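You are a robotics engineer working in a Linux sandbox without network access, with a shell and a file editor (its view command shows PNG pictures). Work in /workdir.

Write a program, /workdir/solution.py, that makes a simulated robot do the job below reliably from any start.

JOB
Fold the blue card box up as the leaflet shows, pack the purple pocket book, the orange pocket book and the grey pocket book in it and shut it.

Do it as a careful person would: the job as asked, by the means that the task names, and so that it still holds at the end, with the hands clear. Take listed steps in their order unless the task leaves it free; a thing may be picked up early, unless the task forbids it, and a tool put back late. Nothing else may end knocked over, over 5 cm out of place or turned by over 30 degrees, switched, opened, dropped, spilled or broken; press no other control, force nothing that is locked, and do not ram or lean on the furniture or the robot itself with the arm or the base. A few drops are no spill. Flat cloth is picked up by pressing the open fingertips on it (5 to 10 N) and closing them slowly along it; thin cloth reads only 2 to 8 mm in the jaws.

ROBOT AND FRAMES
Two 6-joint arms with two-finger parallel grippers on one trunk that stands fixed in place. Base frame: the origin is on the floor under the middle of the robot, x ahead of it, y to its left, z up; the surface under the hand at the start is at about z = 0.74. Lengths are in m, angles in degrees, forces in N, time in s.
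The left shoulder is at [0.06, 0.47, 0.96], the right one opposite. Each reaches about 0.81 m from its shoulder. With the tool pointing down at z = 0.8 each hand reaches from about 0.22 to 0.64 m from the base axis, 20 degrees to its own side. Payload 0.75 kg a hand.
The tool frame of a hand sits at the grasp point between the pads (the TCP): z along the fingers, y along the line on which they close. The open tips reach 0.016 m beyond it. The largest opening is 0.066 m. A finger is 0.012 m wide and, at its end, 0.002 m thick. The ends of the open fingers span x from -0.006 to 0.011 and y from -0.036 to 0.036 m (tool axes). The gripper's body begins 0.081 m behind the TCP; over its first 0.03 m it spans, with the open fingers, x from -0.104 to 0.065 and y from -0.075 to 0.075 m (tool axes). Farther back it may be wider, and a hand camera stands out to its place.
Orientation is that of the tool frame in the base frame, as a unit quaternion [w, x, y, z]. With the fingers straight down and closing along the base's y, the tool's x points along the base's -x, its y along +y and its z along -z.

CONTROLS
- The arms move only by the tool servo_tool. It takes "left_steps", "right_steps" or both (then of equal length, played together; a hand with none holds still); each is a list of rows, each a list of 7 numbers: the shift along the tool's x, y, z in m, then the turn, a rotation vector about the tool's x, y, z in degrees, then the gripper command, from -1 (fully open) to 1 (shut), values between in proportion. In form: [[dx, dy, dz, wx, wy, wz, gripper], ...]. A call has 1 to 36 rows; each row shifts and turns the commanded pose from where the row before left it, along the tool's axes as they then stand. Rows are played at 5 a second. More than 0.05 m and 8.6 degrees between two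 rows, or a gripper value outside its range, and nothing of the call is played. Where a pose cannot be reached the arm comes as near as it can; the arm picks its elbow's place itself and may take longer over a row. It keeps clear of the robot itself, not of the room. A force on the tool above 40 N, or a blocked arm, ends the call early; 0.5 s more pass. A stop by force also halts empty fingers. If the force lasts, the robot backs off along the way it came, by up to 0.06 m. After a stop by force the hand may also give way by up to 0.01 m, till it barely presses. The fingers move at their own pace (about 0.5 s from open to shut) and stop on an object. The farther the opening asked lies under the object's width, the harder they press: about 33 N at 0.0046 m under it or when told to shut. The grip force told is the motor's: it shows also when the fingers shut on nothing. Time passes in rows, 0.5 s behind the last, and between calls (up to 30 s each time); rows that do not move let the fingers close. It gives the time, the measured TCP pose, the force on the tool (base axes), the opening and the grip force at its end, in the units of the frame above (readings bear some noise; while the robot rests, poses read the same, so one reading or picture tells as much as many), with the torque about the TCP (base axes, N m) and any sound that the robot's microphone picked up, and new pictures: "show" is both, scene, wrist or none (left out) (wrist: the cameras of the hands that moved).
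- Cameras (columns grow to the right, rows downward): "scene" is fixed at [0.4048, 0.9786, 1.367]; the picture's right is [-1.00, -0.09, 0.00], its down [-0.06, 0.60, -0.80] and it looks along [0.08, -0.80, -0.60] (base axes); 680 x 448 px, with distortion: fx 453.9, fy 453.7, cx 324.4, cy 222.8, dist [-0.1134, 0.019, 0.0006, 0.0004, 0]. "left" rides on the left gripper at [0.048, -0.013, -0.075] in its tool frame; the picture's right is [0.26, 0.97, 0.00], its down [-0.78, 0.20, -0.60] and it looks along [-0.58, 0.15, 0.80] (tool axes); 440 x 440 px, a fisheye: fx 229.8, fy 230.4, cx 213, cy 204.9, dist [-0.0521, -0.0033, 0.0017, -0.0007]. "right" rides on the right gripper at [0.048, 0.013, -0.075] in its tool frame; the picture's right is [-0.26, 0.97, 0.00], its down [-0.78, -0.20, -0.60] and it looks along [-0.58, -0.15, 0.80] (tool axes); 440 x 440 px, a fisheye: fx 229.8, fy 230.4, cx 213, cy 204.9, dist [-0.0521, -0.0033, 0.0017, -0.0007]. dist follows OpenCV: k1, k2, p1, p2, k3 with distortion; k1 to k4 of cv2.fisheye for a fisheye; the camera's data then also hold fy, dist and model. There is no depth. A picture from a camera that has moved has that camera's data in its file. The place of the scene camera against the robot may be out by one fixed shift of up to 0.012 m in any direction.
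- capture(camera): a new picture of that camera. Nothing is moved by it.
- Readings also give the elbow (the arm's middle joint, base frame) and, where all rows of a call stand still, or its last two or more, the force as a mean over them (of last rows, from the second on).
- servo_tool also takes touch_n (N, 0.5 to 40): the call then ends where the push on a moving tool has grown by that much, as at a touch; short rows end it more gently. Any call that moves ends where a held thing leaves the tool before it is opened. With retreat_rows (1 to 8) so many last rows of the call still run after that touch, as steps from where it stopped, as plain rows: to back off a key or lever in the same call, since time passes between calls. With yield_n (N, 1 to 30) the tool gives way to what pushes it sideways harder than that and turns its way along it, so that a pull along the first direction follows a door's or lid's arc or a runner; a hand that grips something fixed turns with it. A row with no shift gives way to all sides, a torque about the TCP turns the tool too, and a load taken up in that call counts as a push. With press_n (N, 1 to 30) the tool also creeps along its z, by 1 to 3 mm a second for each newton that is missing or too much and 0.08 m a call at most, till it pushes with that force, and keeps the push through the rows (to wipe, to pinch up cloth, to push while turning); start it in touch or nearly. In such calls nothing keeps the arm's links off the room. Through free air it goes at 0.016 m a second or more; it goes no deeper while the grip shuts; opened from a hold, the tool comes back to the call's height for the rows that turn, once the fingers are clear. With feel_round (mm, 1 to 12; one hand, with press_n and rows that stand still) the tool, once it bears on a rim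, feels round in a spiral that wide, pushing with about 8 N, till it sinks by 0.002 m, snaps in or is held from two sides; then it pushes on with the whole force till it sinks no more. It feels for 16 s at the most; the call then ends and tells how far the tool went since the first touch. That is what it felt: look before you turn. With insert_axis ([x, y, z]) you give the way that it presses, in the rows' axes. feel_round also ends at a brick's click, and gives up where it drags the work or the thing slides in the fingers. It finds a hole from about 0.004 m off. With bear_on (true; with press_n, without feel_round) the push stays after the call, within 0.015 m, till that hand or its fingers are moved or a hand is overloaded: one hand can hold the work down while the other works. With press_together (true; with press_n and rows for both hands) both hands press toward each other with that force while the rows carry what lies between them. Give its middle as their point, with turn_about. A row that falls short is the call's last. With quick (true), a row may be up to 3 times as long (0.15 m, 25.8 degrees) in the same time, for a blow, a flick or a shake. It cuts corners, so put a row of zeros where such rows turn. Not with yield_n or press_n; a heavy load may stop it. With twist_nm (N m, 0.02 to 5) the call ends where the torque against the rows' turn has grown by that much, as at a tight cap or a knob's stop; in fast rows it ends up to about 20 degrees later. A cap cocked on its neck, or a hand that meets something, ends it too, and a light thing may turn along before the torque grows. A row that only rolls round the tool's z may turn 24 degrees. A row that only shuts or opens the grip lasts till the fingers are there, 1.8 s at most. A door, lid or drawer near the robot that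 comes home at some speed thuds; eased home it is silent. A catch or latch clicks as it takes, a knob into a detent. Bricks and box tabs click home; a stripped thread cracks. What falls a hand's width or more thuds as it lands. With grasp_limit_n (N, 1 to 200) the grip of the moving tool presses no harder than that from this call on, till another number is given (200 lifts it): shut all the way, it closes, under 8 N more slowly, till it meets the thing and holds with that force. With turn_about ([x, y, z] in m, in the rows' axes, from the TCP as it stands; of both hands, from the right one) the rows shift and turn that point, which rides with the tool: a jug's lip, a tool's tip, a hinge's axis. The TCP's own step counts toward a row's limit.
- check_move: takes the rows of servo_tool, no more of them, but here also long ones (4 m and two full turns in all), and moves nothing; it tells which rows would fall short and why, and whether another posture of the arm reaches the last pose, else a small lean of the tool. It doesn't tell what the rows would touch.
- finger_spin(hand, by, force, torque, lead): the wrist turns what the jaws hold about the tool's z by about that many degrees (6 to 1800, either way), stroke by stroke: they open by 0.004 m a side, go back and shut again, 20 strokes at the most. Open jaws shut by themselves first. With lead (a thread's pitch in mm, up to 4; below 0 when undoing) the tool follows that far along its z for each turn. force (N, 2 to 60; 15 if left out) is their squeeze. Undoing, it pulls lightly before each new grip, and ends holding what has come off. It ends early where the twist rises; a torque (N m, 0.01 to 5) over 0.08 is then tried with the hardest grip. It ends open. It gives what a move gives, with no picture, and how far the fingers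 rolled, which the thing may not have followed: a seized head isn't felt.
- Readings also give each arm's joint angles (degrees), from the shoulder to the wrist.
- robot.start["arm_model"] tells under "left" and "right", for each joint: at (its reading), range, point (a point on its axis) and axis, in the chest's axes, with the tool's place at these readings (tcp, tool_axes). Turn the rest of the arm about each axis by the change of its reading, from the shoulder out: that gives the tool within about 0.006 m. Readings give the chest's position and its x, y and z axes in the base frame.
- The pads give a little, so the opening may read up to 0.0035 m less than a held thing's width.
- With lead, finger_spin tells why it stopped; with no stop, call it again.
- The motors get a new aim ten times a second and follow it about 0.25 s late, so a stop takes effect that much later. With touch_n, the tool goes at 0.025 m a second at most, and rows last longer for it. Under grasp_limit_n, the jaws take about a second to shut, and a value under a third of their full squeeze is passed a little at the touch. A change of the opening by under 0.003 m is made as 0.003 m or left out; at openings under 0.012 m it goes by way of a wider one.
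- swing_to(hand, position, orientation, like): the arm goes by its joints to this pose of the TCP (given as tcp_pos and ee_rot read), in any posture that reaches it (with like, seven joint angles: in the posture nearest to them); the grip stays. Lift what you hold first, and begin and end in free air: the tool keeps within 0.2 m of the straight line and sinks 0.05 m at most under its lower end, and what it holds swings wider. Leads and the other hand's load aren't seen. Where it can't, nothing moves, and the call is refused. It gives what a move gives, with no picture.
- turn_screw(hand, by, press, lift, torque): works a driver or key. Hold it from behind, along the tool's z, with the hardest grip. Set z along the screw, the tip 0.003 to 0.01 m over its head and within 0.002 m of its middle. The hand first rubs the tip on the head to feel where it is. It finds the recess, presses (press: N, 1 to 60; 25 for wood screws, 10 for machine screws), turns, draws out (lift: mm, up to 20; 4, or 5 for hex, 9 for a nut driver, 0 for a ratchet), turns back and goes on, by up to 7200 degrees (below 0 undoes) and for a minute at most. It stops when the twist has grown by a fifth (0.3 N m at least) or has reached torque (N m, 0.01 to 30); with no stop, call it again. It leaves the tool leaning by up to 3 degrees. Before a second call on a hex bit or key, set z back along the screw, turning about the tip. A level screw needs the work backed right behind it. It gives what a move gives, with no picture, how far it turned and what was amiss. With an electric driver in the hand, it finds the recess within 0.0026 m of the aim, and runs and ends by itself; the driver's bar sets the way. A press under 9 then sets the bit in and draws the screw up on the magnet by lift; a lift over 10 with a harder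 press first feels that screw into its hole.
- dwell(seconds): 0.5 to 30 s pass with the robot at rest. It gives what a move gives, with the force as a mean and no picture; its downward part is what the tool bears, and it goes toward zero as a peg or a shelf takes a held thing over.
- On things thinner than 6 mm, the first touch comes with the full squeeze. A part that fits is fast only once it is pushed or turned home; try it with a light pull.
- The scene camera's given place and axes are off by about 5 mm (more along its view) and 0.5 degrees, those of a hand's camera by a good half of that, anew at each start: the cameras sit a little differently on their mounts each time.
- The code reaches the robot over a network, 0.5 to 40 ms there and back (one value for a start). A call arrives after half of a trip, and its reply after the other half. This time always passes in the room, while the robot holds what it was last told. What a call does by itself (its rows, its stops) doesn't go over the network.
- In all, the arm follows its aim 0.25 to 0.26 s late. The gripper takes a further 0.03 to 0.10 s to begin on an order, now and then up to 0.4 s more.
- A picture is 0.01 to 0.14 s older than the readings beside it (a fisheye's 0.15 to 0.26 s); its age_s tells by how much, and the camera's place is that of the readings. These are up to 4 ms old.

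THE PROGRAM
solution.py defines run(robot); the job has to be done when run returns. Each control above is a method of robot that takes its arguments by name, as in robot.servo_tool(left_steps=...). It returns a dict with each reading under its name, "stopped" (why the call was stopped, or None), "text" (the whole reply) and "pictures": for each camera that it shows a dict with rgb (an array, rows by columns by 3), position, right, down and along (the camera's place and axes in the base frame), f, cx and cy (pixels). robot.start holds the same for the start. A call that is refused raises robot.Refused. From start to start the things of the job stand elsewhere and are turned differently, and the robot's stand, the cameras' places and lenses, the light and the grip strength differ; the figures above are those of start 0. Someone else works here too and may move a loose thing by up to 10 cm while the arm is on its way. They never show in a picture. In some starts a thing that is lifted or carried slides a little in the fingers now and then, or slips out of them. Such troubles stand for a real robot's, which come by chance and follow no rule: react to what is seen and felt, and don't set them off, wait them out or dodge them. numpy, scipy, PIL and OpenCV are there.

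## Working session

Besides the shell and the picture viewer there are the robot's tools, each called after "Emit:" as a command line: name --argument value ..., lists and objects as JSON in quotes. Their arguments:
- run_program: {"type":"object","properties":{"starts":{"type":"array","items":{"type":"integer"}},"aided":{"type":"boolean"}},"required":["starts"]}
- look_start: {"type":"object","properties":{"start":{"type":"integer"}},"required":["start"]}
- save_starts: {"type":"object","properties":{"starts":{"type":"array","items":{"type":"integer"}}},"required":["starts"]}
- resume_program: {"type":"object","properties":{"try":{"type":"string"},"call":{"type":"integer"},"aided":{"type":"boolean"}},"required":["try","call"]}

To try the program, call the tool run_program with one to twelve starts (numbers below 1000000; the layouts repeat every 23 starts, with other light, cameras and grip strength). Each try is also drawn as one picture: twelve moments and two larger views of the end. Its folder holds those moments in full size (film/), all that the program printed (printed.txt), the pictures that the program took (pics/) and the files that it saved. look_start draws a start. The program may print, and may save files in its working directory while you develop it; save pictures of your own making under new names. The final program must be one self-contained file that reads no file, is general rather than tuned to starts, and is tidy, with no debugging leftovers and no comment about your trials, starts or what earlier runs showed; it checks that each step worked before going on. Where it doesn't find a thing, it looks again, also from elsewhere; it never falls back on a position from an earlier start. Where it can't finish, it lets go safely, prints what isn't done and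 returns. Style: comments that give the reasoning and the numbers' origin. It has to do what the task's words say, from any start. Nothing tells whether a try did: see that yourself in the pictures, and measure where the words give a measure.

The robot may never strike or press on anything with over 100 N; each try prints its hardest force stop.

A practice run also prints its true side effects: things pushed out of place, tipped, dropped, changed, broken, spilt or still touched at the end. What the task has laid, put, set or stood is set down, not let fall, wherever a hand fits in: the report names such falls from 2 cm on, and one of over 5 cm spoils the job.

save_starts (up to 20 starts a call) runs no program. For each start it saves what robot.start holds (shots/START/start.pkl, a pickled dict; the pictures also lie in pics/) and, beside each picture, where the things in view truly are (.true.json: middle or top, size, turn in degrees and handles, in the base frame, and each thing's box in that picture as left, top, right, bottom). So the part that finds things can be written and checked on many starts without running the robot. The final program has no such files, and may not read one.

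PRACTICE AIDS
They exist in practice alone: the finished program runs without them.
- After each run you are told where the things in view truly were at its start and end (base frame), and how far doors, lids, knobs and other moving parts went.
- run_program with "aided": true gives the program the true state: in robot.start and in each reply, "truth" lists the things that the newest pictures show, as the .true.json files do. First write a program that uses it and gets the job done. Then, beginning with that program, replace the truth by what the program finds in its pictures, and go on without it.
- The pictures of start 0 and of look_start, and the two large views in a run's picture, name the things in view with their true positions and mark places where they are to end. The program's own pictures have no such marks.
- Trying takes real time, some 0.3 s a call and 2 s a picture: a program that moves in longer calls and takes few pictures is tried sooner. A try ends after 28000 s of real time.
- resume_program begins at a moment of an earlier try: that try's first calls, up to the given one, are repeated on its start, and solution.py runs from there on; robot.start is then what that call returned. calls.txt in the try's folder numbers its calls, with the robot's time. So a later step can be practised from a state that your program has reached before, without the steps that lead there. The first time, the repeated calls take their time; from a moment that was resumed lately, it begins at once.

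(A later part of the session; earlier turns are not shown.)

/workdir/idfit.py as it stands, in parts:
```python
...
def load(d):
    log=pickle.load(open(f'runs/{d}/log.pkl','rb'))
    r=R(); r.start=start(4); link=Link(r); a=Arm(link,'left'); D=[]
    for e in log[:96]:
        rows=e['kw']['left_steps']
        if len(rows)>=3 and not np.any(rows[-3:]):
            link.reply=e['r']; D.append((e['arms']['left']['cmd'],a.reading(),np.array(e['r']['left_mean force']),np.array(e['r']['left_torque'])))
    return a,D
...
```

```bash
cd /workdir; cat src/50_survey.py; cat src/30_cam.py; python3 -c "
import pickle
L=pickle.load(open('runs/102_start107/log.pkl','rb'))
print(type(L),len(L))
for e in L[-3:]:
    print(type(e))
    if isinstance(e,dict):
        for k,v in e.items(): print(k,str(v)[:900])
    else:
        for v in e: print(str(v)[:1500])
"
```

```text
# ----------------------------------------------------------------------- the box as it is folded

# Points along the rim of each panel's inner face, and points 1 mm farther along the rim.
RIMS = {name: np.array([points, points + np.cross(Z, normals)])
        for name, panel in PANELS.items() for points, normals in [edge_samples(np.array(panel[3]), 4.0)]}


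def faces(box, eye, move):
    """For each panel, what takes its inner face to the face turned to the eye; cut edges are not blue."""
    frames = {name: move @ box.frame(name) for name in PANELS}
    return {name: T if apply(inverse(T), eye)[2] > 0 else T @ up(-CARD) for name, T in frames.items()}


def cast(points, eye):
    """Where points appear on the table's plane, z = 0, when seen from `eye`."""
    return eye + (points - eye) * (eye[2] / np.maximum(eye[2] - points[..., 2:], 0.2 * eye[2]))


def silhouette(box, eye, low, size, step, move=np.eye(4)):
    """The box's outline on the table's plane as a mask."""
    mask = np.zeros((size, size), np.uint8)
    for name, T in faces(box, eye, move).items():
        cells = (cast(apply(T, [(x, y, CARD) for x, y in PANELS[name][3]]), eye)[:, :2] - low) / step
        cv2.fillConvexPoly(mask, cv2.convexHull(np.round(cells * 16).astype(np.int32)), 1, shift=4)
    return mask


def match_box(camera, box, loose, reach, turn):
    """The place, and the angles of the `loose` creases, whose outline best covers the blue.

    Also returns the share of the blue that this explains."""
    step, half = 2.5, 340.0
    low, size, margin = vec(-half, 50 - half), int(2 * half / step), int(reach / step)

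    def evidence(margin):
        view = camera.plan_view(box.place, low - margin * step, low + (size + margin - 0.5) * step, step)
        masks = colour_masks(camera.tint(view))
        return masks["card"].astype(np.float32) - masks["wood"], apply(inverse(box.place), camera.pose[:3, 3])

    for _ in range(2 if loose else 1):
        (blue, eye), best = evidence(margin), (-np.inf, None)
        for yaw in np.arange(-turn, turn + 1, 2):
            turned = about(50 * Y, rot_z(yaw))
            mask = silhouette(box, eye, low, size, step, turned)
            score = cv2.matchTemplate(blue, mask.astype(np.float32), cv2.TM_CCORR)
            row, column = np.unravel_index(np.argmax(score), score.shape)
            if score[row, column] > best[0]:
                best = (score[row, column], pose(p=vec(column - margin, row - margin, 0) * step) @ turned)
        box = Box(box.place @ best[1], box.angles)
        (blue, eye), margin, turn = evidence(0), 6, 2
        for name, angles in loose.items():
            # Of angles that look alike, the one nearest to what is expected wins.
            cost = cv2.contourArea(hull(PANELS[name][3])) / 2500
            box = max((box.folded({name: a}) for a in angles), key=lambda other: (
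                (blue * silhouette(other, eye, low, size, step)).sum()
                - cost * abs(other.angles[name] - box.angles[name])))
    mask = silhouette(box, eye, low, size, step)
    near = cv2.dilate(mask, np.ones((21, 21))) > 0
    wrong = ((blue < 0) & (mask > 0)).sum() + ((blue > 0) & near & (mask == 0)).sum()
    return box, 1 - (wrong + 50) / (((blue > 0) & near).sum() + 50)


def fit_box(camera, box, loose):
    """Refine the place and the folded creases on the box's outline against the table.

    Also returns the number of edge points that agree with the result."""
    names = [name for name in PANELS if box.angles[name] or name in loose]
    # How far the rough match may be out: about two of its steps.
    doubt = vec(5, 5, 2, *(8 if name in loose else 2 for name in names))
    camera = camera.placed(inverse(box.place) @ camera.pose)
    eye, low = camera.pose[:3, 3], vec(-400, -350)

    def model(x):
        return box.folded({name: box.angles[name] + a for name, a in zip(names, x[3:])}), pose(rot_z(x[2]), (*x[:2], 0))

    def rims(x):
        other, move = model(x)
        return cast(np.concatenate([apply(T, RIMS[name]) for name, T in faces(other, eye, move).items()], 1), eye)

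    x = np.zeros(len(doubt))
    for radius in (7, 5, 3, 2.5):
        (other, move), (points, ahead) = model(x), rims(x)
        normals = np.cross(ahead - points, Z)
        normals /= np.linalg.norm(normals, axis=1)[:, None] + 1e-9
        mask = silhouette(other, eye, low, 1600, 0.5, move)
        out, back = (camera.sample(mask, ((points + d * normals)[:, :2] - low) / 0.5).astype(int) for d in (0.8, -0.8))
        outer, outwards = out != back, normals * (back - out)[:, None]
        pixels, normal, offset, found = card_edge(camera, points[outer], outwards[outer], radius)
        J = np.column_stack([((camera.project(rims(x + d)[0][outer]) - pixels) * normal).sum(1) / 0.05
                             for d in 0.05 * np.eye(len(x))])
        change = np.zeros(len(x))
        for n in range(8):
            # Neighbouring points err alike, so each counts as a measurement to no better than 1 px.
            weight = found / (1 + ((offset - J @ change) / max(0.6, radius / (1 + n))) ** 2)
            change = np.linalg.solve(J.T @ (J * weight[:, None]) + np.diag(doubt ** -2.0),
                                     J.T @ (weight * offset) - x / doubt ** 2)
        x += change
    other, move = model(x)
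    angles = {**box.angles, **{name: other.angles[name] for name in loose}}
    return Box(box.place @ move, angles), int((found & (np.abs(offset - J @ change) < 1)).sum())


def find_cut_edge(camera, box, name, angles):
    """The angle of a panel that stands over other card, where only its upper cut edge shows: a thin
    brown line on the blue. None if there is no such line."""
    red = cv2.GaussianBlur(camera.rgb[..., 0] / camera.wood[0], (0, 0), 1.2)
    lines = cv2.morphologyEx(red, cv2.MORPH_TOPHAT, np.ones((9, 9)))

    def strength(angle):
        points = apply(box.folded({name: angle}).frame(name), RIMS[name][0] - Z * CARD / 2)
        points = points[points[:, 2] > 0.8 * points[:, 2].max()]
        return np.sqrt(camera.sample(lines, camera.project(apply(box.place, points)))).mean()

    best = max(angles, key=strength)
    return best if strength(best) > 0.19 else None


# ------------------------------------------------------------------------------------- the table

def hull(points):
    return cv2.convexHull(np.asarray(points, np.float32)[:, :2].copy())


def inside(polygon, point):
    """How far a point lies inside a polygon."""
    return cv2.pointPolygonTest(polygon, (float(point[0]), float(point[1])), True)


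def find_top(cells, evidence):
    """The table's top as a polygon. Its front and left edges, the only ones within reach, are the
    right angle that takes in the most evidence of wood."""
    best = (-np.inf, None)
    for turn in np.arange(-25, 25.1, 0.5):
        outwards = rot_z(turn)[:2, :2] * (-1, 1)
        sums, fronts, lefts = np.histogram2d(*(cells @ outwards).T, 400, weights=evidence)
        taken = sums.cumsum(0).cumsum(1)
        i, j = np.unravel_index(np.argmax(taken), taken.shape)
        if taken[i, j] > best[0]:
            corners = [(fronts[i + 1] - a, lefts[j + 1] - b) for a in (0, 1000) for b in (0, 1500)]
            best = (taken[i, j], hull(corners @ outwards.T))
    return best[1]


class Table:
    """A map of where the table is, and where it is bare."""
    STEP, LOW, HIGH = 3.0, vec(100, -700), vec(900, 900)

    def __init__(self, cameras, blank, books):
        bare = seen = evidence = 0
        cells = np.stack(np.meshgrid(*(np.arange(a, b, self.STEP) for a, b in zip(self.LOW, self.HIGH))), -1)
        for camera in cameras:
            view = camera.plan_view(on_table(0, 0, 0), self.LOW, self.HIGH, self.STEP)
            tint = camera.tint(view)
            masks, eye = colour_masks(tint), camera.pose[:3, 3]
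            steep = np.linalg.norm(cells - eye[:2], axis=-1) < 1.3 * (eye[2] - TABLE)
            # Dark planks look orange. Wooden things differ from the table only in being lighter or darker.
            shade = np.clip(tint[..., 2] * 80 + 128, 0, 255).astype(np.uint8)
            odd = ~(masks["wood"] | masks["orange"]) | (cv2.absdiff(shade, cv2.medianBlur(shade, 21)) > 16)
            # Seams and knots in the wood are too thin to fill much of a 15 mm square.
            odd = cv2.blur(odd.astype(np.float32), (5, 5)) > 0.35
            valid = steep & (cv2.dilate(masks["none"].astype(np.uint8), np.ones((5, 5))) == 0)
            bare, seen = bare + (valid & ~odd), seen + valid
            # The floor is wooden too, but has at most half of the table's excess of red over blue.
            # The blank tells nothing either way, since it may hang over the edge.
            warmth = (view[..., 0] - view[..., 2]) / (camera.wood[0] - camera.wood[2])
            evidence = evidence + (valid & ~masks["card"]) * np.clip(warmth - 0.6, -0.2, 0.2)
        self.top = find_top(cells[seen > 0], evidence[seen > 0] / seen[seen > 0])
        _, things, sizes, _ = cv2.connectedComponentsWithStats((bare <= 0.5 * seen).astype(np.uint8))
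        # Specks of under 30 cells are half the size of the smallest block.
        self.lay_out((things == 0) | (sizes[things, cv2.CC_STAT_AREA] < 30), blank, books)

    def lay_out(self, free, blank, books):
        """Mark where the table is `free` but for the job's own things, and the `air` over which the box may hang."""
        self.free, air = free.astype(np.uint8), np.ones(free.shape, np.uint8)
        outline = apply(blank, np.c_[OUTLINE, np.zeros(len(OUTLINE))])
        for thing in [outline] + [apply(book, BOOK_CORNERS) for book in books]:
            self.paint(self.free, thing, 1, 21)
        self.paint(air, self.top, 0, 0)
        self.free[air > 0] = 0
        # The edge is blurred by a centimetre in the map, and must not pass for a thing on the table.
        self.air = cv2.dilate(air, np.ones((11, 11)))

    def paint(self, image, points, value, margin):
        polygon = ((hull(points) - self.LOW) / self.STEP).astype(np.int32)
        cv2.fillConvexPoly(image, polygon, value)
        cv2.polylines(image, [polygon], True, value, int(2 * margin / self.STEP) + 1)

    def room(self, free, things=()):
        """A function that tells how far the nearest of some points is inside `free` and outside the things."""
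        free = free.copy()
        for corners in things:
            self.paint(free, corners, 0, 0)
        inner, outer = (cv2.distanceTransform(mask, cv2.DIST_L2, 5) for mask in (free, 1 - free))
        distance = np.clip(inner - outer, -99, 99) * self.STEP

        def room_at(points):
            cells = (points[:, :2] - self.LOW) / self.STEP
            return map_coordinates(distance, cells.T[::-1], order=0, mode="nearest").min()
        return room_at


# --------------------------------------------------------------------------------------- cameras

class Camera:
    """A picture together with the camera that took it."""

    def __init__(self, picture):
        self.rgb = self.raw = np.asarray(picture["rgb"], np.float32)
        u, _, v = np.linalg.svd(np.column_stack([picture[k] for k in ("right", "down", "along")]))
        self.pose = pose(u @ v, np.array(picture["position"]) * 1000)
        self.focal = vec(picture["f"], picture.get("fy", picture["f"]))
        self.centre = vec(picture["cx"], picture["cy"])
        self.dist = np.r_[picture.get("dist", []), np.zeros(5)]
        self.fisheye = picture.get("model") == "fisheye"
        # The table fills much of any picture, so its colour tells the light and the camera's cast.
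        wood = self.rgb[(blueness(self.rgb) < -0.18) & (self.rgb.sum(-1) > 200)]
        self.wood = np.median(wood, 0) if len(wood) > 200 else vec(220, 155, 80)

    def placed(self, T):
        other = copy.copy(self)
        other.pose = T
        return other

    def project(self, points, T=None):
        T = self.pose if T is None else T
        x, y, z = np.moveaxis((np.asarray(points, float) - T[:3, 3]) @ T[:3, :3], -1, 0)
        k = self.dist
        if self.fisheye:
            r = np.hypot(x, y) + 1e-9
            t = np.minimum(np.arctan2(r, z), 1.5)
            t2 = t * t
            s = t * (1 + t2 * (k[0] + t2 * (k[1] + t2 * (k[2] + t2 * k[3])))) / r
            u, v = x * s, y * s
        else:
            x, y = x / np.maximum(z, 1.0), y / np.maximum(z, 1.0)
            r2 = np.minimum(x * x + y * y, 2.0)
            s = 1 + r2 * (k[0] + r2 * (k[1] + r2 * k[4]))
            u = x * s + 2 * k[2] * x * y + k[3] * (r2 + 2 * x * x)
            v = y * s + k[2] * (r2 + 2 * y * y) + 2 * k[3] * x * y
        return np.stack([u, v], -1) * self.focal + self.centre

    @staticmethod
    def sample(image, pixels):
        return map_coordinates(image, [pixels[..., 1], pixels[..., 0]], order=1)

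    def tint(self, rgb):
        """Redness, blueness and brightness relative to the table's colour.

        Redness is the lack of green against any mix of wood and white, so glare leaves it alone."""
        r, g, b = np.moveaxis(rgb, -1, 0)
        total = r + g + b + 20
        redness = 8 * (b + (r - b) * (self.wood[1] - self.wood[2]) / (self.wood[0] - self.wood[2]) - g) / total
        brightness = np.log(total / (self.wood.sum() + 20))
        return np.stack([redness, 2 * (blueness(rgb) - blueness(self.wood)), brightness], -1)

    def plan_view(self, frame, low, high, step):
        """The picture laid on the xy plane of a frame; rows run along y, columns along x."""
        gx, gy = np.meshgrid(np.arange(low[0], high[0], step), np.arange(low[1], high[1], step))
        pixels = self.project(apply(frame, np.stack([gx, gy, 0 * gx], -1))).astype(np.float32)
        return cv2.remap(self.rgb, pixels[..., 0], pixels[..., 1], cv2.INTER_LINEAR)


def blueness(rgb):
    """About +0.3 on the card, -0.35 on the wood and 0 on grey and black, in any light."""
    return (rgb[..., 2] - rgb[..., 0]) / (rgb.sum(-1) + 20)


<class 'list'> 42
<class 'dict'>
bench {'d': {'books': {}, 'aboard': {}, 'locked': False}, 'box': {'place': array([[ 3.79791713e-01,  9.25072027e-01,  0.00000000e+00,
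         3.77609991e+02],
       [-9.25072027e-01,  3.79791713e-01,  0.00000000e+00,
         3.19871429e+02],
       [ 0.00000000e+00,  0.00000000e+00,  1.00000000e+00,
         7.40000000e+02],
       [ 0.00000000e+00,  0.00000000e+00,  0.00000000e+00,
         1.00000000e+00]]), 'angles': {'base': 0.0, 'front wall': 0.0, 'wall top': 0.0, 'inner wall': 0.0, 'back wall': 0.0, 'lid': 0.0, 'lid flap': 0.0, 'left side': 0.0, 'left front ear': 0.0, 'left back ear': 0.0, 'left lid wing': 0.0, 'right side': 0.0, 'right front ear': 0.0, 'right back ear': 0.0, 'right lid wing': 0.0}}}
n 40
control servo_tool
kw {'right_steps': [[-0.0095, 0.0028, 0.007, 0.18, 0.25, -6.84, -1.0], [-0.0060999999999999995, -0.0012, -0.0001, -0.17, -0.29, -6.41, -1.0], [-0.005900000000000001, -0.002, -0.0001, -0.14, -0.32, -6.42, -1.0], [-0.0056, -0.0028, 0.0, -0.09, -0.33, -6.41, -1.0], [-0.0052, -0.0034, 0.0001, -0.04, -0.34, -6.42, -1.0], [-0.0046, -0.0040999999999999995, 0.0002, -0.0, -0.34, -6.41, -1.0], [-0.0040999999999999995, -0.0047, 0.0002, 0.04, -0.34, -6.42, -1.0], [-0.0034, -0.0050999999999999995, 0.0003, 0.09, -0.33, -6.41, -1.0], [-0.0027, -0.0056, 0.0003, 0.13, -0.31, -6.42, -1.0], [-0.002, -0.005900000000000001, 0.0004, 0.16, -0.3, -6.41, -1.0], [-0.0011, -0.006, 0.0005, 0.21, -0.26, -6.42, -1.0], [-0.0003, -0.0063, 0.0005, 0.28, -0.21, -6.41, -1.0], [0.0005, -0.0060999999999999995, 0.0006, 0.27, -0.2, -6.41, -1.0], [0.0013, -0.006, 0.0007, 0.29, -0.17, -6.42, -1.0], [0.0021000000000000003, -0.0058,
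r {'stopped': None, 'text': "clock: 74.3\nleft_tcp_pos: [0.2834, 0.4714, 1.0362]\nleft_ee_rot: [0.002, 0.001, 1.0, 0.003]\nleft_contact_force: [4.8, -0.7, 1.1]\nleft_torque: [0.07, -0.21, 0.02]\nleft_opening: 0.0499\nleft_grasp_force: 0.0\nleft_joint angles: [0.0, -25.7, 0.0, 119.5, -0.4, 86.0, -0.1]\nleft_elbow: [-0.0159, 0.4699, 1.2559]\nright_tcp_pos: [0.5276, -0.1638, 1.0306]\nright_ee_rot: [-0.024, 0.994, 0.078, 0.072]\nright_contact_force: [-7.2, -3.3, -2.2]\nright_torque: [-0.07, 0.0, -0.04]\nright_opening: 0.0659\nright_grasp_force: 0.1\nright_joint angles: [33.8, 40.3, 0.0, 34.6, -1.7, 96.5, -155.5]\nright_elbow: [0.259, -0.3369, 1.15]\nright joints allow a turn about the tool's z of: [330.0, -20.0]\nchest position: [-0.0, 0.0002, 0.9601]\nchest axes: [[1.0, 0.0, 0.0], [0.0, 1.0, 0.0], [0.0, 0.0, 1.0]]", 'clock': 74.3, 'left_tcp_pos': [0.2834, 0.4714, 1.0362], 'left_ee_rot': [0.00
arms {'left': {'off': array([-0.603352  , -0.10936009,  0.17774658,  0.37560838, -0.06237354,
       -0.06035698]), 'mount': array([[ 2.55993468e-01, -7.74460528e-01, -5.78513816e-01,
         4.69902133e+01],
       [ 9.66673753e-01,  2.06967448e-01,  1.50686197e-01,
        -8.88926253e+00],
       [ 3.03301621e-03, -5.97808804e-01,  8.01632980e-01,
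        -7.07910685e+01],
       [ 0.00000000e+00,  0.00000000e+00,  0.00000000e+00,
         1.00000000e+00]]), 'cmd': array([ -0.12040865, -26.20911468, 119.39840638,  -0.54027499,
        86.48768756,  -0.13203922]), 'all': {'name': 'left', 'sign': -1, 'shoulder': array([ 60., 470., 960.]), 'offsets': array([-0.603352  , -0.10936009,  0.17774658,  0.37560838, -0.06237354,
       -0.06035698]), 'bias': array([[0., 0., 0., 0., 0., 0.],
       [0., 0., 0., 0., 0., 0.]]), 'opening': 50, 'aim': array([-4.08647432e-04, -2.57082252e+01,  1.19421530e
<class 'dict'>
bench {'d': {'books': {}, 'aboard': {}, 'locked': False}, 'box': {'place': array([[ 3.79791713e-01,  9.25072027e-01,  0.00000000e+00,
         3.77609991e+02],
       [-9.25072027e-01,  3.79791713e-01,  0.00000000e+00,
         3.19871429e+02],
       [ 0.00000000e+00,  0.00000000e+00,  1.00000000e+00,
         7.40000000e+02],
       [ 0.00000000e+00,  0.00000000e+00,  0.00000000e+00,
         1.00000000e+00]]), 'angles': {'base': 0.0, 'front wall': 0.0, 'wall top': 0.0, 'inner wall': 0.0, 'back wall': 0.0, 'lid': 0.0, 'lid flap': 0.0, 'left side': 0.0, 'left front ear': 0.0, 'left back ear': 0.0, 'left lid wing': 0.0, 'right side': 0.0, 'right front ear': 0.0, 'right back ear': 0.0, 'right lid wing': 0.0}}}
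n 41
control servo_tool
kw {'show': 'wrist', 'right_steps': [[0.0, 0.0, 0.0, 0.0, 0.0, 0.0, -1.0]]}
r {'stopped': None, 'text': "clock: 75.0\nleft_tcp_pos: [0.2834, 0.4714, 1.0362]\nleft_ee_rot: [0.002, 0.001, 1.0, 0.003]\nleft_contact_force: [4.4, 0.1, 0.8]\nleft_mean force: [5.17, -0.08, 1.45]\nleft_torque: [0.08, -0.19, 0.01]\nleft_opening: 0.0499\nleft_grasp_force: 0.1\nleft_joint angles: [0.0, -25.7, 0.0, 119.5, -0.4, 86.0, -0.1]\nleft_elbow: [-0.0159, 0.4699, 1.2559]\nright_tcp_pos: [0.5276, -0.1638, 1.0306]\nright_ee_rot: [-0.024, 0.994, 0.078, 0.072]\nright_contact_force: [-6.7, -3.6, -2.9]\nright_mean force: [-6.71, -4.1, -2.37]\nright_torque: [-0.02, -0.02, -0.03]\nright_opening: 0.0659\nright_grasp_force: 0.0\nright_joint angles: [33.8, 40.3, 0.0, 34.6, -1.7, 96.5, -155.5]\nright_elbow: [0.259, -0.3369, 1.15]\nright joints allow a turn about the tool's z of: [330.0, -20.0]\nchest position: [-0.0, 0.0002, 0.9601]\nchest axes: [[1.0, 0.0, 0.0], [0.0, 1.0, 0.0], [0.0, 0.0, 1.0]]"
arms {'left': {'off': array([-0.603352  , -0.10936009,  0.17774658,  0.37560838, -0.06237354,
       -0.06035698]), 'mount': array([[ 2.55993468e-01, -7.74460528e-01, -5.78513816e-01,
         4.69902133e+01],
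       [ 9.66673753e-01,  2.06967448e-01,  1.50686197e-01,
        -8.88926253e+00],
       [ 3.03301621e-03, -5.97808804e-01,  8.01632980e-01,
        -7.07910685e+01],
       [ 0.00000000e+00,  0.00000000e+00,  0.00000000e+00,
         1.00000000e+00]]), 'cmd': array([ -0.12040865, -26.20911468, 119.39840638,  -0.54027499,
        86.48768756,  -0.13203922]), 'all': {'name': 'left', 'sign': -1, 'shoulder': array([ 60., 470., 960.]), 'offsets': array([-0.603352  , -0.10936009,  0.17774658,  0.37560838, -0.06237354,
       -0.06035698]), 'bias': array([[0., 0., 0., 0., 0., 0.],
       [0., 0., 0., 0., 0., 0.]]), 'opening': 50, 'aim': array([-4.08647432e-04, -2.57082252e+01,  1.19421530e
<class 'dict'>
bench {'d': {'books': {}, 'aboard': {}, 'locked': False}, 'box': {'place': array([[ 3.79791713e-01,  9.25072027e-01,  0.00000000e+00,
         3.77609991e+02],
       [-9.25072027e-01,  3.79791713e-01,  0.00000000e+00,
         3.19871429e+02],
       [ 0.00000000e+00,  0.00000000e+00,  1.00000000e+00,
         7.40000000e+02],
       [ 0.00000000e+00,  0.00000000e+00,  0.00000000e+00,
         1.00000000e+00]]), 'angles': {'base': 0.0, 'front wall': 0.0, 'wall top': 0.0, 'inner wall': 0.0, 'back wall': 0.0, 'lid': 0.0, 'lid flap': 0.0, 'left side': 0.0, 'left front ear': 0.0, 'left back ear': 0.0, 'left lid wing': 0.0, 'right side': 0.0, 'right front ear': 0.0, 'right back ear': 0.0, 'right lid wing': 0.0}}}
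n 42
control servo_tool
kw {'right_steps': [[0.004200000000000001, 0.036, -0.0157, -0.08, 1.43, -0.1, -1.0], [0.0001, 0.0356, -0.0026, -0.68, 0.05, -0.15, -1.0], [-0.004, 0.0353, -0.0016, -0.68, 0.01, -0.15, -1.0], [-0.0079, 0.0343, -0.0008, -0.68, -0.05, -0.15, -1.0], [-0.011800000000000001, 0.033100000000000004, 0.0002, -0.66, -0.09, -0.15, -1.0], [-0.0161, 0.0327, 0.0011, -0.68, -0.15, -0.15, -1.0], [-0.011300000000000001, 0.0182, 0.0013, -0.39, -0.11, -0.09, -1.0]]}
r {'stopped': None, 'text': "clock: 76.7\nleft_tcp_pos: [0.2834, 0.4713, 1.0362]\nleft_ee_rot: [0.002, 0.001, 1.0, 0.003]\nleft_contact_force: [4.7, 0.5, 1.1]\nleft_torque: [0.06, -0.18, 0.01]\nleft_opening: 0.0499\nleft_grasp_force: 0.2\nleft_joint angles: [0.0, -25.7, 0.0, 119.5, -0.4, 86.0, -0.1]\nleft_elbow: [-0.0159, 0.4699, 1.2559]\nright_tcp_pos: [0.5307, -0.3614, 1.032]\nright_ee_rot: [0.003, 0.994, 0.079, 0.076]\nright_contact_force: [9.2, 2.3, 2.8]\nright_torque: [0.03, 0.16, 0.03]\nright_opening: 0.0659\nright_grasp_force: 0.0\nright_joint angles: [13.7, 18.8, 0.0, 70.3, -1.8, 82.3, -175.2]\nright_elbow: [0.2091, -0.434, 1.225]\nright hand out of reach, approached as far as the arm can: row 6 (row 6: joint 6 at its end (1 is at the shoulder); short by 0.013 m and 0.0 degrees)\nright joints allow a turn about the tool's z of: [350.0, 0.0]\nchest position: [-0.0, 0.0002, 0.9601]\n
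arms {'left': {'off': array([-0.603352  , -0.10936009,  0.17774658,  0.37560838, -0.06237354,
       -0.06035698]), 'mount': array([[ 2.55993468e-01, -7.74460528e-01, -5.78513816e-01,
         4.69902133e+01],
       [ 9.66673753e-01,  2.06967448e-01,  1.50686197e-01,
        -8.88926253e+00],
       [ 3.03301621e-03, -5.97808804e-01,  8.01632980e-01,
        -7.07910685e+01],
       [ 0.00000000e+00,  0.00000000e+00,  0.00000000e+00,
         1.00000000e+00]]), 'cmd': array([ -0.12040865, -26.20911468, 119.39840638,  -0.54027499,
        86.48768756,  -0.13203922]), 'all': {'name': 'left', 'sign': -1, 'shoulder': array([ 60., 470., 960.]), 'offsets': array([-0.603352  , -0.10936009,  0.17774658,  0.37560838, -0.06237354,
       -0.06035698]), 'bias': array([[0., 0., 0., 0., 0., 0.],
       [0., 0., 0., 0., 0., 0.]]), 'opening': 50, 'aim': array([-4.08647432e-04, -2.57082252e+01,  1.19421530e
```

```bash
cd /workdir; cat src/60_bench.py; cat src/90_run.py
```

```text
# --------------------------------------------------------------------------------------- looking

# Pictures aimed at these places overlap, and cover all of the table that the arms reach.
SCAN_PLACES = np.array([(350, -130), (580, -130), (580, -380), (350, -380),
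                        (350, 20), (550, 100), (580, 370), (350, 300)])
# Angles of the back wall, lid and flap: shut, ajar, and three ways in which the lid springs open.
LID_STATES = ((88, 92, 86), (86, 78, 90), (50, 50, 45), (32, 40, 55), (30, 0, 55))


class Bench:
    """Both arms and all that is known of the scene."""

    def __init__(self, robot):
        self.link = Link(robot)
        self.left, self.right = Arm(self.link, "left"), Arm(self.link, "right")
        self.box = Box(None)  # flat, at a place that is yet to be found
        self.table = None
        self.books = {}       # books on the table, in the base frame
        self.aboard = {}      # books on the box, in the box frame
        self.locked = False   # whether the front wall's tabs are home

    def use(self, arm):
        """Clear the other arm out of this one's way."""
        # Where both hands are at the box, the left one is on top and has to leave first.
        if arm is self.right or apart(self.left.here(), self.right.here())[0] < 300:
            self.left.park()
        if arm is self.left:
            self.right.park()
        return arm

    def nearer_arm(self, y):
        return self.right if y < 0 else self.left

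    @staticmethod
    def survey(arm, place):
        """Look at the flat blank from several postures, and calibrate the arm on its known outline."""
        middle = apply(place, (0, 25, 0))
        heading = rot_z(atan2(*(middle - arm.shoulder)[1::-1]))
        views, tips = [], []
        # The tool's lean sideways and towards the shoulder, its spin and its distance.
        for side, lean, spin, distance in ((0, 0, 0, 200), (0, -30, 0, 190), (35, 0, -60, 160), (0, 15, -85, 130),
                                           (-35, 0, 0, 160), (-20, -15, 85, 150), (0, 15, 60, 130), (0, 0, 0, 100)):
            # A blank that is out of reach is looked at from farther back and more aslant.
            for far in np.linspace(0, 1, 21):
                R = heading @ rot((side * (1 - 0.7 * far), lean - (55 + lean) * far, 0)) @ rot_z(spin) @ DOWN
                T = tool_at(middle, R, vec(-10 + 50 * far, 0, distance + 280 * far))
                if arm.ease([T]) > 4:
                    arm.travel(T, 50)
                    camera = arm.look()
                    _, rough = match_blank(camera, place[:2, 3], vec(110, 110), yaw_of(place) + np.arange(-12, 13, 2))
                    seen, information, agreeing = fit_blank(camera, rough)
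                    # A fifth of the outline's 600 points is enough to fix the camera's pose.
                    if agreeing > 120:
                        views.append((camera, seen, information))
                        tips += find_tips(camera, arm.mount)
                    break
        if len(views) < 4:
            return None, []
        place, misfit = calibrate(arm, views, tips, place)
        say(arm.name, len(views), len(tips), round(misfit, 1), arm.offsets, arm.mount[:3, 3])
        # Views that disagree mean that the blank was moved in between.
        return place if misfit < 4 else None, [camera for camera, _, _ in views]

    def find_blank(self, by_hand):
        """Seek the blank with the scene camera or the hands' cameras, and calibrate both arms on it.

        Returns the close pictures, or None if it was not there or moved meanwhile."""
        if by_hand:
            overviews = [camera for camera, _ in self.scan((0, 0))]
        else:
            self.use(self.left).park()
            overviews = [Camera(self.link.call("capture", camera="scene")["pictures"]["scene"])]
        matches = [match_blank(camera, vec(430, 50), vec(250, 550), np.arange(0, 360, 4)) for camera in overviews]
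        _, place = max(matches, key=lambda match: match[0])
        arms, places, cameras = (self.left, self.right), [], []
        for arm in arms:
            place, views = self.survey(self.use(arm), place)
            if place is None:
                return None
            places.append(place)
            cameras += [(arm, camera) for camera in views]
        # No view shows how an arm is turned about its shoulder; but both arms have seen the same blank.
        levers = [np.radians(np.cross(Z, T[:3, 3] - arm.shoulder))[:2] for arm, T in zip(arms, places)]
        turns = np.linalg.solve(np.column_stack([levers[0], -levers[1]]), (places[1] - places[0])[:2, 3])
        say("turns", turns, yaw_of(places[0]) + turns[0] - yaw_of(places[1]) - turns[1])
        # The shoulders' readings are good to about a degree; much more means that the blank was moved.
        if np.abs(turns).max() > 3:
            return None
        for arm, turn in zip(arms, turns):
            arm.offsets[0] += arm.sign * turn
        self.box = Box(about(self.left.shoulder, rot_z(turns[0])) @ places[0])
        return [camera.placed(arm.forward(camera.joints + arm.offsets) @ arm.mount) for arm, camera in cameras]

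    def find_things(self):
        """Find the blank and the books, and map the table."""
        cameras = self.find_blank(by_hand=False) or self.find_blank(by_hand=True) or self.find_blank(by_hand=False)
        if not cameras:
            raise Failed("the flat blank is not to be seen")
        cameras += self.find_books(PACKING_ORDER)
        self.table = Table(cameras, self.box.place, self.books.values())

    def scan(self, shift):
        """Pictures of all the table that is in reach, each with the place at which it was aimed."""
        views = []
        for x, y in SCAN_PLACES + shift:
            arm = self.use(self.nearer_arm(y))
            T = arm.view_pose(vec(x, y, TABLE), 300, Y)
            if T is not None:
                arm.go(T, max(200, self.headroom()), WIDE)
                views.append((arm.look(), on_table(x, y, 0)))
        return views

    def find_books(self, colours):
        """Scan the table, if need be anew from elsewhere, and look closely at the likeliest places of each book."""
        cameras, missing = [], list(colours)
        for shift in ((0, 0), (60, 90), (-60, -90)):
            views = self.scan(shift)
            cameras += [camera for camera, _ in views]
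            for colour in missing[:]:
                guesses = [find_book(camera, colour, place, (170, 280)) for camera, place in views]
                guesses.sort(key=lambda guess: -guess[1])
                sightings = (self.inspect(self.nearer_arm(book[1, 3]), colour, book) for book, _ in guesses[:4])
                book = next((book for book in sightings if book is not None), None)
                if book is not None:
                    self.note(colour, book)
                    missing.remove(colour)
            if not missing:
                return cameras
        raise Failed("the %s book is nowhere to be seen" % missing[0])

    def inspect(self, arm, colour, book):
        """Look down on a place; the book's pose if it lies thereabouts.

        If it is not just there, a wider view proposes another place, which a close one has to confirm."""
        for close in (True, False, True):
            T = arm.view_pose(book[:3, 3], max(170 if close else 270, self.headroom() + 45), book[:3, 0])
            if T is not None:
                self.use(arm).go(T, self.headroom(), WIDE)
                arm.follow([(T, WIDE)])
                found, score = find_book(arm.look(), colour, book, 30 if close else 130)
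                self.check_book(colour, found, score)
                if not close:
                    book = found
                elif score > BOOK_SEEN:
                    return found
        return None

    def note(self, colour, book):
        """Remember where a book lies: on the table, or on the box and so moving with it."""
        self.books.pop(colour, None)
        self.aboard.pop(colour, None)
        book = on_table(*book[:2, 3], yaw_of(book))
        local = inverse(self.box.place) @ book
        if abs(local[0, 3]) < 105 and -60 < local[1, 3] < 230:
            self.aboard[colour] = up(CARD) @ local
        else:
            self.books[colour] = book

    def whereabouts(self, colour):
        return self.box.place @ self.aboard[colour] if colour in self.aboard else self.books[colour]

    def headroom(self):
        """A height over the table at which the fingertips clear the box."""
        return max(100, np.vstack(self.box.corners())[:, 2].max() + 30)

    def see(self, loose=None, focus=(0, 30, 0)):
        """Look at the box and update its place, and the angles of the creases for which `loose` lists some to try."""
        arm, loose, guesses = self.use(self.left), loose or {}, [{}]
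        if self.box.angles["back wall"] > 0:
            # Once raised, the lid may be shut, ajar or sprung open to any degree, and it keeps creeping.
            loose = {"back wall": np.arange(8, 91, 4), "lid": np.arange(0, 97, 4), "lid flap": np.arange(22, 100, 8)}
            guesses += [dict(zip(loose, state)) for state in LID_STATES]
        for attempt in range(3):
            across = arm.here()[:3, 1] if attempt == 0 else self.box.place[:3, 2 - attempt]
            T = arm.view_pose(apply(self.box.place, focus), self.headroom() + 110 + 40 * attempt, across)
            if T is None:
                continue
            arm.go(T, self.headroom(), WIDE)
            arm.follow([(T, WIDE)])
            camera = arm.look()
            # The wider search is for a box that was pushed aside.
            for reach, turn in ((30, 4), (150, 90)):
                matches = [match_box(camera, self.box.folded(guess), loose, reach, turn) for guess in guesses]
                box, agreement = max(matches, key=lambda match: match[1])
                if agreement <= 0.85:
                    self.check_box(box, agreement, 0)
                # Blurred and cut edges leave up to a tenth of the blue unexplained even in a true match.
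                if agreement > 0.85:
                    box, agreeing = fit_box(camera, box, loose)
                    self.check_box(box, agreement, agreeing)
                    if agreeing > 50:
                        self.box = box
                        return camera
        raise Failed("the box does not look as it should")

    def approach(self, T, opening, arm=None):
        """Come down from above to a pose in the box frame."""
        arm, T = arm or self.left, self.box.place @ T
        arm.go(T, self.headroom(), opening)
        arm.move(T, opening, speed=20, within=1.0)

    def play(self, stops, push=(0, 0, 0), arm=None, **options):
        """Arm.follow for poses and a push in the box frame."""
        place = self.box.place
        (arm or self.left).follow([(place @ T, opening) for T, opening in stops], push=place[:3, :3] @ push, **options)

    def fingertips(self, side=0):
        """Where the left hand's fingertips are in the box frame: their middle, or the one on a side."""
        return apply(inverse(self.box.place) @ self.left.pose(), TIP + Y * side * self.left.gap() / 2)

    def let_go(self, arm):
        """Open a little, so as not to spread the card round the fingers, draw them out and rise."""
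        here = arm.here()
        if apply(here, TIP)[2] < TABLE + self.headroom() - 5:
            arm.follow([(here, np.clip(arm.gap() + 12, 20, WIDE) if arm.gap() > 0.8 else None)], rest=1)
            arm.follow([(arm.raised(here @ up(-40), 0), None)], speed=20)
            arm.rise(self.headroom())

    @staticmethod
    def put_down(arm):
        """If the jaws still hold a book, lower it until something bears it."""
        if arm.holds_book():
            here = arm.here()
            with suppress(Stopped):
                arm.follow([(up(TABLE + 5 - apply(here, TIP)[2]) @ here, None)], speed=4, touch_n=12)

    def get_clear(self):
        """Let go of everything and lift both hands."""
        for arm in (self.left, self.right):
            self.put_down(arm)
            # A hand that is caught on the card may be stopped again on its way out.
            for _ in range(3):
                with suppress(Stopped):
                    self.let_go(arm)
            arm.learn_lag()

    def attempt(self, step, *arguments):
        """Do a step; if the robot cuts it short, get clear and return None."""
        try:
            return step(*arguments)
        except Stopped as stop:
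            say(stop)
            self.get_clear()
            return None

    def wait(self, seconds):
        self.link.call("dwell", seconds=seconds)


# --------------------------------------------------------------------------------------- the job

STEPS = (("find the blank and the books", Packer.find_things),
         ("fold up the sides", Packer.fold_sides),
         ("turn in the ears", Packer.fold_ears),
         ("roll and lock the front wall", Packer.lock_front),
         ("pack the books", Packer.pack),
         ("fold the lid's wings and flap", Packer.fold_lid_edges),
         ("shut the lid", Packer.shut))


def run(robot):
    packer = Packer(robot)
    for n, (_, step) in enumerate(STEPS):
        try:
            step(packer)
        except (Failed, robot.Refused) as reason:
            print("Gave up: %s. Not done: %s." % (reason, ", ".join(what for what, _ in STEPS[n:])))
            break
    for step in (packer.get_clear, packer.left.park, packer.right.park):
        with suppress(Failed, robot.Refused):
            step()
```

```bash
cd /workdir; grep -h -E "^#[0-9]+ (left|right) [0-9] " runs/09*_start*/out.txt runs/10*_start*/out.txt runs/08*_start*/out.txt 2>/dev/null | tail -60; cat src/40_blank.py
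```

```text
#19 left 8 14 0.8 [ 0.    0.06 -0.03 -0.56  0.76  3.13] [ 46.38 -11.22 -74.13]
#37 right 8 1 0.5 [-0.    0.02 -0.13  0.65  0.28 -1.7 ] [ 54.43  11.03 -77.89]
#19 left 8 14 0.7 [-0.   -0.01  0.01  1.   -1.04  0.98] [ 51.73 -13.4  -73.55]
#37 right 8 1 1.0 [-0.01 -0.09 -0.27  1.42 -0.86  0.09] [ 48.79  12.54 -77.73]
#19 left 8 16 0.5 [ 0.01  0.14 -0.2  -0.75  1.71  0.03] [ 52.63 -13.26 -78.61]
#37 right 8 1 1.2 [ 0.04  0.27 -0.17 -3.79  0.38  0.51] [ 49.21  12.35 -75.99]
#19 left 8 16 0.8 [-0.01 -0.4   0.38  1.6   0.96  3.27] [ 45.96 -13.01 -74.5 ]
#37 right 8 8 0.8 [ 0.   -0.15  0.08  1.18 -1.24  0.72] [ 47.3    9.94 -72.16]
#19 left 8 16 0.8 [ 0.   -0.11  0.18  0.38 -0.06 -0.06] [ 46.99  -8.89 -70.79]
#37 right 8 3 1.5 [-0.01 -0.21 -0.21  1.76 -0.81  9.07] [ 51.14   7.68 -74.53]
#20 left 8 13 0.8 [-0.01  0.21 -0.43  0.35  1.01  1.05] [ 47.5  -13.72 -72.98]
#38 right 8 2 0.9 [ 0.01 -0.04 -0.44  0.07 -0.98  1.01] [ 51.38  14.78 -79.89]
#19 left 8 14 1.4 [-0.02 -0.2   0.32  2.55  2.54 -1.36] [ 50.89  -9.96 -77.36]
#37 right 8 2 0.8 [ 0.01 -0.05 -0.31 -0.28  0.62  0.8 ] [ 50.74  14.31 -78.49]
#19 left 8 14 1.2 [-0.01 -0.17  0.27  2.57  2.55 -1.11] [ 48.34 -14.1  -74.58]
#37 right 8 2 0.9 [ 0.01  0.06 -0.46 -0.28  0.7   0.39] [ 50.42  12.32 -75.51]
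#19 left 8 15 0.9 [ 0.01 -0.04  0.08  0.42 -1.34  4.34] [ 46.98 -12.48 -67.5 ]
#37 right 8 0 0.9 [-0.04 -0.31 -0.31  3.27  2.03  0.32] [ 49.87  11.64 -73.32]
#20 left 8 15 0.7 [-0.    0.06 -0.11 -0.55  0.82  3.13] [ 45.47 -10.83 -74.53]
#38 right 8 2 0.8 [-0.    0.13 -0.29  0.7   0.36 -1.09] [ 46.19  13.06 -75.14]
#19 left 8 14 0.7 [-0.    0.26 -0.49  0.36  1.07  0.98] [ 51.17 -14.43 -77.44]
#37 right 8 1 0.7 [ 0.01  0.07 -0.51  0.1  -1.02  1.14] [ 50.49  14.8  -75.57]
#19 left 8 14 0.7 [ 0.   -0.18  0.07  0.89  0.58  1.54] [ 45.65 -11.69 -70.62]
#37 right 8 12 1.7 [ 0.03  0.57 -0.41 -4.01 -3.09 -0.42] [ 47.59  14.54 -73.91]
#19 left 8 15 1.0 [ 0.01 -0.05  0.07  0.4  -1.31  4.37] [ 47.08 -12.42 -67.46]
#37 right 8 0 1.2 [-0.04 -0.21 -0.38  3.17  2.03  0.42] [ 50.06  11.44 -74.56]
#20 left 8 15 0.8 [-0.    0.15 -0.23 -0.55  0.91  3.11] [ 45.49 -10.74 -74.44]
#38 right 8 3 1.2 [-0.   -0.32  0.17  0.71  0.25 -0.49] [ 46.15  12.21 -71.55]
#19 left 8 16 0.8 [-0.02 -0.35  0.26  1.56  1.06  3.16] [ 43.22 -12.19 -72.4 ]
#37 right 8 9 0.8 [ 0.   -0.27  0.21  1.2  -1.35  0.5 ] [ 48.97  13.24 -79.1 ]
#19 left 8 14 1.6 [-0.    0.11 -0.07 -2.4   1.64 -1.06] [ 49.05 -13.65 -74.5 ]
#37 right 8 11 0.8 [ 0.02  0.45 -0.75 -2.63  1.63 -1.77] [ 48.86  13.51 -77.51]
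#19 left 8 14 0.6 [-0.    0.3  -0.56  0.35  1.11  1.04] [ 51.17 -14.32 -77.33]
#37 right 8 2 0.9 [ 0.01  0.13 -0.62  0.05 -0.96  1.2 ] [ 50.46  14.86 -75.77]
#19 left 8 13 0.7 [ 0.   -0.21  0.13  0.87  0.55  1.74] [ 45.66 -11.52 -70.63]
#37 right 8 12 1.8 [ 0.03  0.6  -0.47 -4.05 -3.03 -0.41] [ 47.57  14.51 -73.85]
#19 left 8 16 0.9 [ 0.01 -0.09  0.13  0.42 -1.39  4.3 ] [ 46.92 -12.38 -67.48]
#37 right 8 0 1.0 [-0.04 -0.37 -0.17  3.26  2.01  0.3 ] [ 49.9   11.61 -73.73]
#20 left 8 15 0.9 [-0.    0.06 -0.11 -0.53  0.81  3.09] [ 45.39 -10.77 -74.48]
#38 right 8 3 1.1 [-0.   -0.15 -0.03  0.69  0.32 -0.72] [ 45.92  12.3  -72.64]
#19 left 8 16 0.5 [-0.02 -0.38  0.3   1.59  1.04  3.2 ] [ 43.19 -12.23 -72.4 ]
#37 right 8 9 0.9 [ 0.   -0.32  0.23  1.22 -1.29  0.27] [ 49.05  13.42 -78.78]
#19 left 8 14 1.7 [-0.    0.08 -0.01 -2.38  1.61 -1.11] [ 49.08 -13.74 -74.51]
#37 right 8 11 0.7 [ 0.02  0.38 -0.65 -2.63  1.62 -1.73] [ 48.76  13.52 -77.34]
#19 left 8 14 0.5 [-0.    0.22 -0.47  0.37  1.06  1.03] [ 51.05 -14.35 -77.29]
#37 right 8 1 0.8 [ 0.01  0.11 -0.6   0.03 -0.95  1.27] [ 50.42  14.68 -75.46]
#19 left 8 13 0.7 [ 0.   -0.17  0.07  0.9   0.57  1.7 ] [ 45.68 -11.53 -70.72]
#37 right 8 13 1.8 [ 0.03  0.55 -0.39 -4.01 -3.11 -0.64] [ 47.52  14.71 -73.73]
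#19 left 8 15 1.0 [ 0.01 -0.05  0.09  0.42 -1.35  4.19] [ 46.96 -12.57 -67.6 ]
#37 right 8 1 1.1 [-0.04 -0.47 -0.12  3.22  1.97  0.47] [ 49.96  11.57 -72.12]
#20 left 8 15 0.8 [-0.    0.09 -0.12 -0.55  0.86  3.16] [ 45.54 -10.74 -74.54]
#38 right 8 1 0.7 [-0.   -0.01 -0.04  0.71  0.29 -0.99] [ 46.48  13.68 -75.28]
#19 left 8 15 0.8 [-0.02 -0.38  0.32  1.63  1.04  3.1 ] [ 43.22 -12.25 -72.41]
#37 right 8 8 0.8 [ 0.   -0.26  0.18  1.22 -1.28  0.71] [ 49.13  13.25 -79.1 ]
#19 left 8 14 1.4 [-0.    0.16 -0.14 -2.45  1.66 -0.98] [ 49.15 -13.5  -74.47]
#37 right 8 10 0.9 [ 0.02  0.48 -0.76 -2.64  1.61 -3.94] [ 48.25  14.27 -77.86]
#19 left 8 13 0.6 [-0.    0.3  -0.57  0.35  1.11  0.95] [ 51.14 -14.44 -77.37]
#37 right 8 1 1.1 [ 0.01  0.18 -0.69  0.1  -0.94  1.12] [ 50.64  14.74 -75.84]
#19 left 8 13 0.7 [ 0.   -0.18  0.08  0.84  0.57  1.62] [ 45.7  -11.6  -70.66]
#37 right 8 12 1.7 [ 0.03  0.58 -0.45 -4.05 -3.1  -0.25] [ 47.52  14.44 -73.7 ]
# --------------------------------------------------------------------------------- the flat blank

# The box frame has its origin on the table under the middle of the base, x along the base's long
# side and y towards the lid. The outline (right half) was measured in hand camera pictures.
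CARD = 3.0    # the card's thickness
HALF_OUTLINE = [(0, -165.3), (42, -165.3), (43, -168.2), (75, -168.2), (76, -165.3), (101, -165.3),
                (104.2, -119), (106.2, -112), (106.2, -64), (109.8, -64), (109.8, -120.7),
                (143.5, -120.7), (153, -100), (153, -61), (154.8, -61), (154.8, 61), (152.8, 61),
                (152.8, 95.3), (143.2, 116), (110, 116), (110, 64), (106.2, 64), (106.2, 112),
                (102.2, 112), (102.2, 117.5), (115, 122.4), (126.7, 134.7), (137.2, 151.8),
                (142, 164.5), (142, 207.8), (102.2, 222.8), (102.2, 230), (96.3, 230), (86.3, 269.1),
                (0, 269.1)]
OUTLINE = np.array(HALF_OUTLINE + [(-x, y) for x, y in HALF_OUTLINE[-2:0:-1]], float)
SLOTS = [np.array([(x, -60), (x, -55.3), (x + 36, -55.3), (x + 36, -60)]) for x in (41, -77)]


def edge_samples(polygon, spacing=3.0):
    """Points along the longer edges of an anticlockwise polygon, with their outward normals."""
    points, normals = [], []
    for a, b in zip(polygon, np.roll(polygon, -1, 0)):
        length = np.linalg.norm(b - a)
        if length >= 12:
            t = (b - a) / length
            for s in np.arange(3, length - 2.9, spacing):
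                points.append([*(a + t * s), CARD])
                normals.append([t[1], -t[0], 0])
    return np.array(points), np.array(normals)


BLANK_EDGE, BLANK_NORMAL = (np.vstack(part) for part in zip(*map(edge_samples, [OUTLINE] + SLOTS)))


def match_blank(camera, centre, reach, yaws):
    """The place of the flat blank that best explains a picture's blue and wood, and its score."""
    step, half = 5.0, 300.0
    low, high = centre - reach - half, centre + reach + half
    blue = blueness(camera.plan_view(on_table(0, 0, 0), low, high + 1, step))
    evidence = (blue > 0.12).astype(np.float32) - (blue < -0.15)
    size = int(2 * half / step) + 1
    best = (-np.inf, None)
    for yaw in yaws:
        mask = np.zeros((size, size), np.uint8)
        corners = (OUTLINE @ rot_z(yaw)[:2, :2].T + half) / step
        cv2.fillPoly(mask, [np.round(corners * 16).astype(np.int32)], 1, shift=4)
        template = 2.0 * mask - cv2.dilate(mask, np.ones((9, 9)))
        score = cv2.matchTemplate(evidence, template.astype(np.float32), cv2.TM_CCORR)
        row, column = np.unravel_index(np.argmax(score), score.shape)
        if score[row, column] / mask.sum() > best[0]:
            best = (score[row, column] / mask.sum(), on_table(*(low + half + step * vec(column, row)), yaw))
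    return best


def nudged(T, x):
    """A pose shifted by x[:3] and turned about its own origin by x[3:], both in outer axes."""
    return pose(rot(x[3:6]) @ T[:3, :3], T[:3, 3] + x[:3])


def card_edge(camera, points, normals, radius):
    """Search the picture across some edge points for the steepest step from blue card to wood.

    Returns their pixels, their normals in the picture, the step's offset and whether one is there."""
    pixels = camera.project(points)
    tangent = camera.project(points + np.cross(Z, normals)) - pixels
    normal = tangent[:, ::-1] * [1, -1] / (np.linalg.norm(tangent, axis=1)[:, None] + 1e-9)
    normal *= np.sign(((camera.project(points + normals) - pixels) * normal).sum(1))[:, None]
    s, index = np.arange(-radius - 2, radius + 2.01, 0.5), np.arange(len(points))
    line = pixels[:, None] + normal[:, None] * s[None, :, None]
    c = camera.sample(camera.rgb[..., 2] - camera.rgb[..., 0], line)
    b = camera.sample(camera.rgb.sum(-1) + 20, line) + 1e-3
    fall = c[:, 2:-6] - c[:, 6:-2]
    fits = (c[:, :-8] > 0.1 * b[:, :-8]) & (c[:, 8:] < -0.12 * b[:, 8:]) & (b[:, 8:] > 100)
    k = np.argmax(fall * fits * (1 - 0.3 * np.abs(s[4:-4]) / radius), 1)
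    found = fits[index, k] & (k > 0) & (k < fall.shape[1] - 1) & (fall[index, k] > 20)
    k = np.clip(k, 1, fall.shape[1] - 2)
    before, peak, after = fall[index, k - 1], fall[index, k], fall[index, k + 1]
    between = np.clip(0.5 * (before - after) / np.minimum(before - 2 * peak + after, -1e-6), -1, 1)
    return pixels, normal, s[4:-4][k] + 0.5 * between, found


def fit_blank(camera, place):
    """Fit the camera's pose in the box frame to the flat blank's outline.

    Returns the pose, its information matrix and the number of edge points that agree with it."""
    T = inverse(place) @ camera.pose
    for radius in (20, 12, 6, 4, 3, 3):
        pixels, normal, offset, found = card_edge(camera.placed(T), BLANK_EDGE, BLANK_NORMAL, radius)
        J = np.column_stack([((camera.project(BLANK_EDGE, nudged(T, d)) - pixels) * normal).sum(1) / 0.01
                             for d in 0.01 * np.eye(6)])
        damping = np.diag([0.003] * 3 + [0.02] * 3) * radius
        x = np.zeros(6)
        for n in range(8):
            weight = found / (1 + ((offset - J @ x) / max(0.4, 0.6 * radius / (2 + n))) ** 2)
            x = np.linalg.solve(J.T @ (J * weight[:, None]) + damping, J.T @ (weight * offset))
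        T = nudged(T, x)
    return T, J.T @ (J * weight[:, None]), int((found & (np.abs(offset - J @ x) < 0.7)).sum())


def tip_corners(opening):
    return np.array([TIP_CORNER * (1, side, 1) + (0, side * opening / 2, 0) for side in (-1, 1)])


def find_tips(camera, mount):
    """The topmost pixels of the two fingertips, where they stand against the blue card."""
    blurred = cv2.GaussianBlur(camera.raw, (0, 0), 0.8)
    found = []
    for corner in tip_corners(camera.opening):
        x0, y0 = (camera.project(corner, mount) - (25, 35)).astype(int)
        patch = cv2.resize(blurred[y0:y0 + 70, x0:x0 + 50], None, fx=4, fy=4, interpolation=cv2.INTER_CUBIC)
        if blueness(patch[:20]).min() < 0.05:
            continue
        contrast = patch[..., 2] - patch[..., 0]
        finger = contrast < (np.percentile(contrast[:40], 50) + np.percentile(contrast, 2)) / 2
        _, labels = cv2.connectedComponents(finger.astype(np.uint8))
        touching = labels[-1][labels[-1] > 0]
        if len(touching):
            rows, columns = np.nonzero(labels == np.bincount(touching).argmax())
            top = vec(columns[rows <= rows.min() + 1].mean(), rows.min())
            if 8 < top[0] < 192 and top[1] > 20:
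                found.append((corner, (top + 0.5) / 4 - 0.5 + (x0, y0)))
    return found


def calibrate(arm, views, tips, box):
    """Find the joint offsets, camera mount and blank's place that best explain all views of it.

    Returns that place, and how far the worst of the views puts the blank from it."""
    # However many edge points it has, no view is trusted to better than 0.2 mm and 0.05 degrees.
    whiten = [np.linalg.cholesky(np.linalg.inv(np.linalg.inv(info) + np.diag([0.04] * 3 + [0.0025] * 3))).T
              for _, _, info in views]

    def unpack(x):
        mount = pose(arm.given_mount[:3, :3] @ rot(x[9:12]), arm.given_mount[:3, 3] + x[6:9])
        return x[:6], mount, on_table(*(box[:2, 3] + x[12:14]), yaw_of(box) + x[14])

    def residuals(x):
        offsets, mount, place = unpack(x)
        # The errors to be expected, from the robot's description.
        out = [x / vec(1, 1, 1, 4, 4, 4, 4, 4, 4, 0.4, 0.4, 0.4, 100, 100, 20)]
        for (camera, seen, _), W in zip(views, whiten):
            T = inverse(place) @ arm.forward(camera.joints + offsets) @ mount
            out.append(W @ np.r_[T[:3, 3] - seen[:3, 3], turn_of(T[:3, :3] @ seen[:3, :3].T)])
        out += [(views[0][0].project(corner, mount) - pixel) / 0.6 for corner, pixel in tips]
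        return np.concatenate(out)

    x = gauss_newton(residuals, np.zeros(15))
    arm.offsets, arm.mount, place = unpack(x)
    return place, max(apart(place, arm.forward(camera.joints + arm.offsets) @ arm.mount @ inverse(seen))[0]
                      for camera, seen, _ in views)
```

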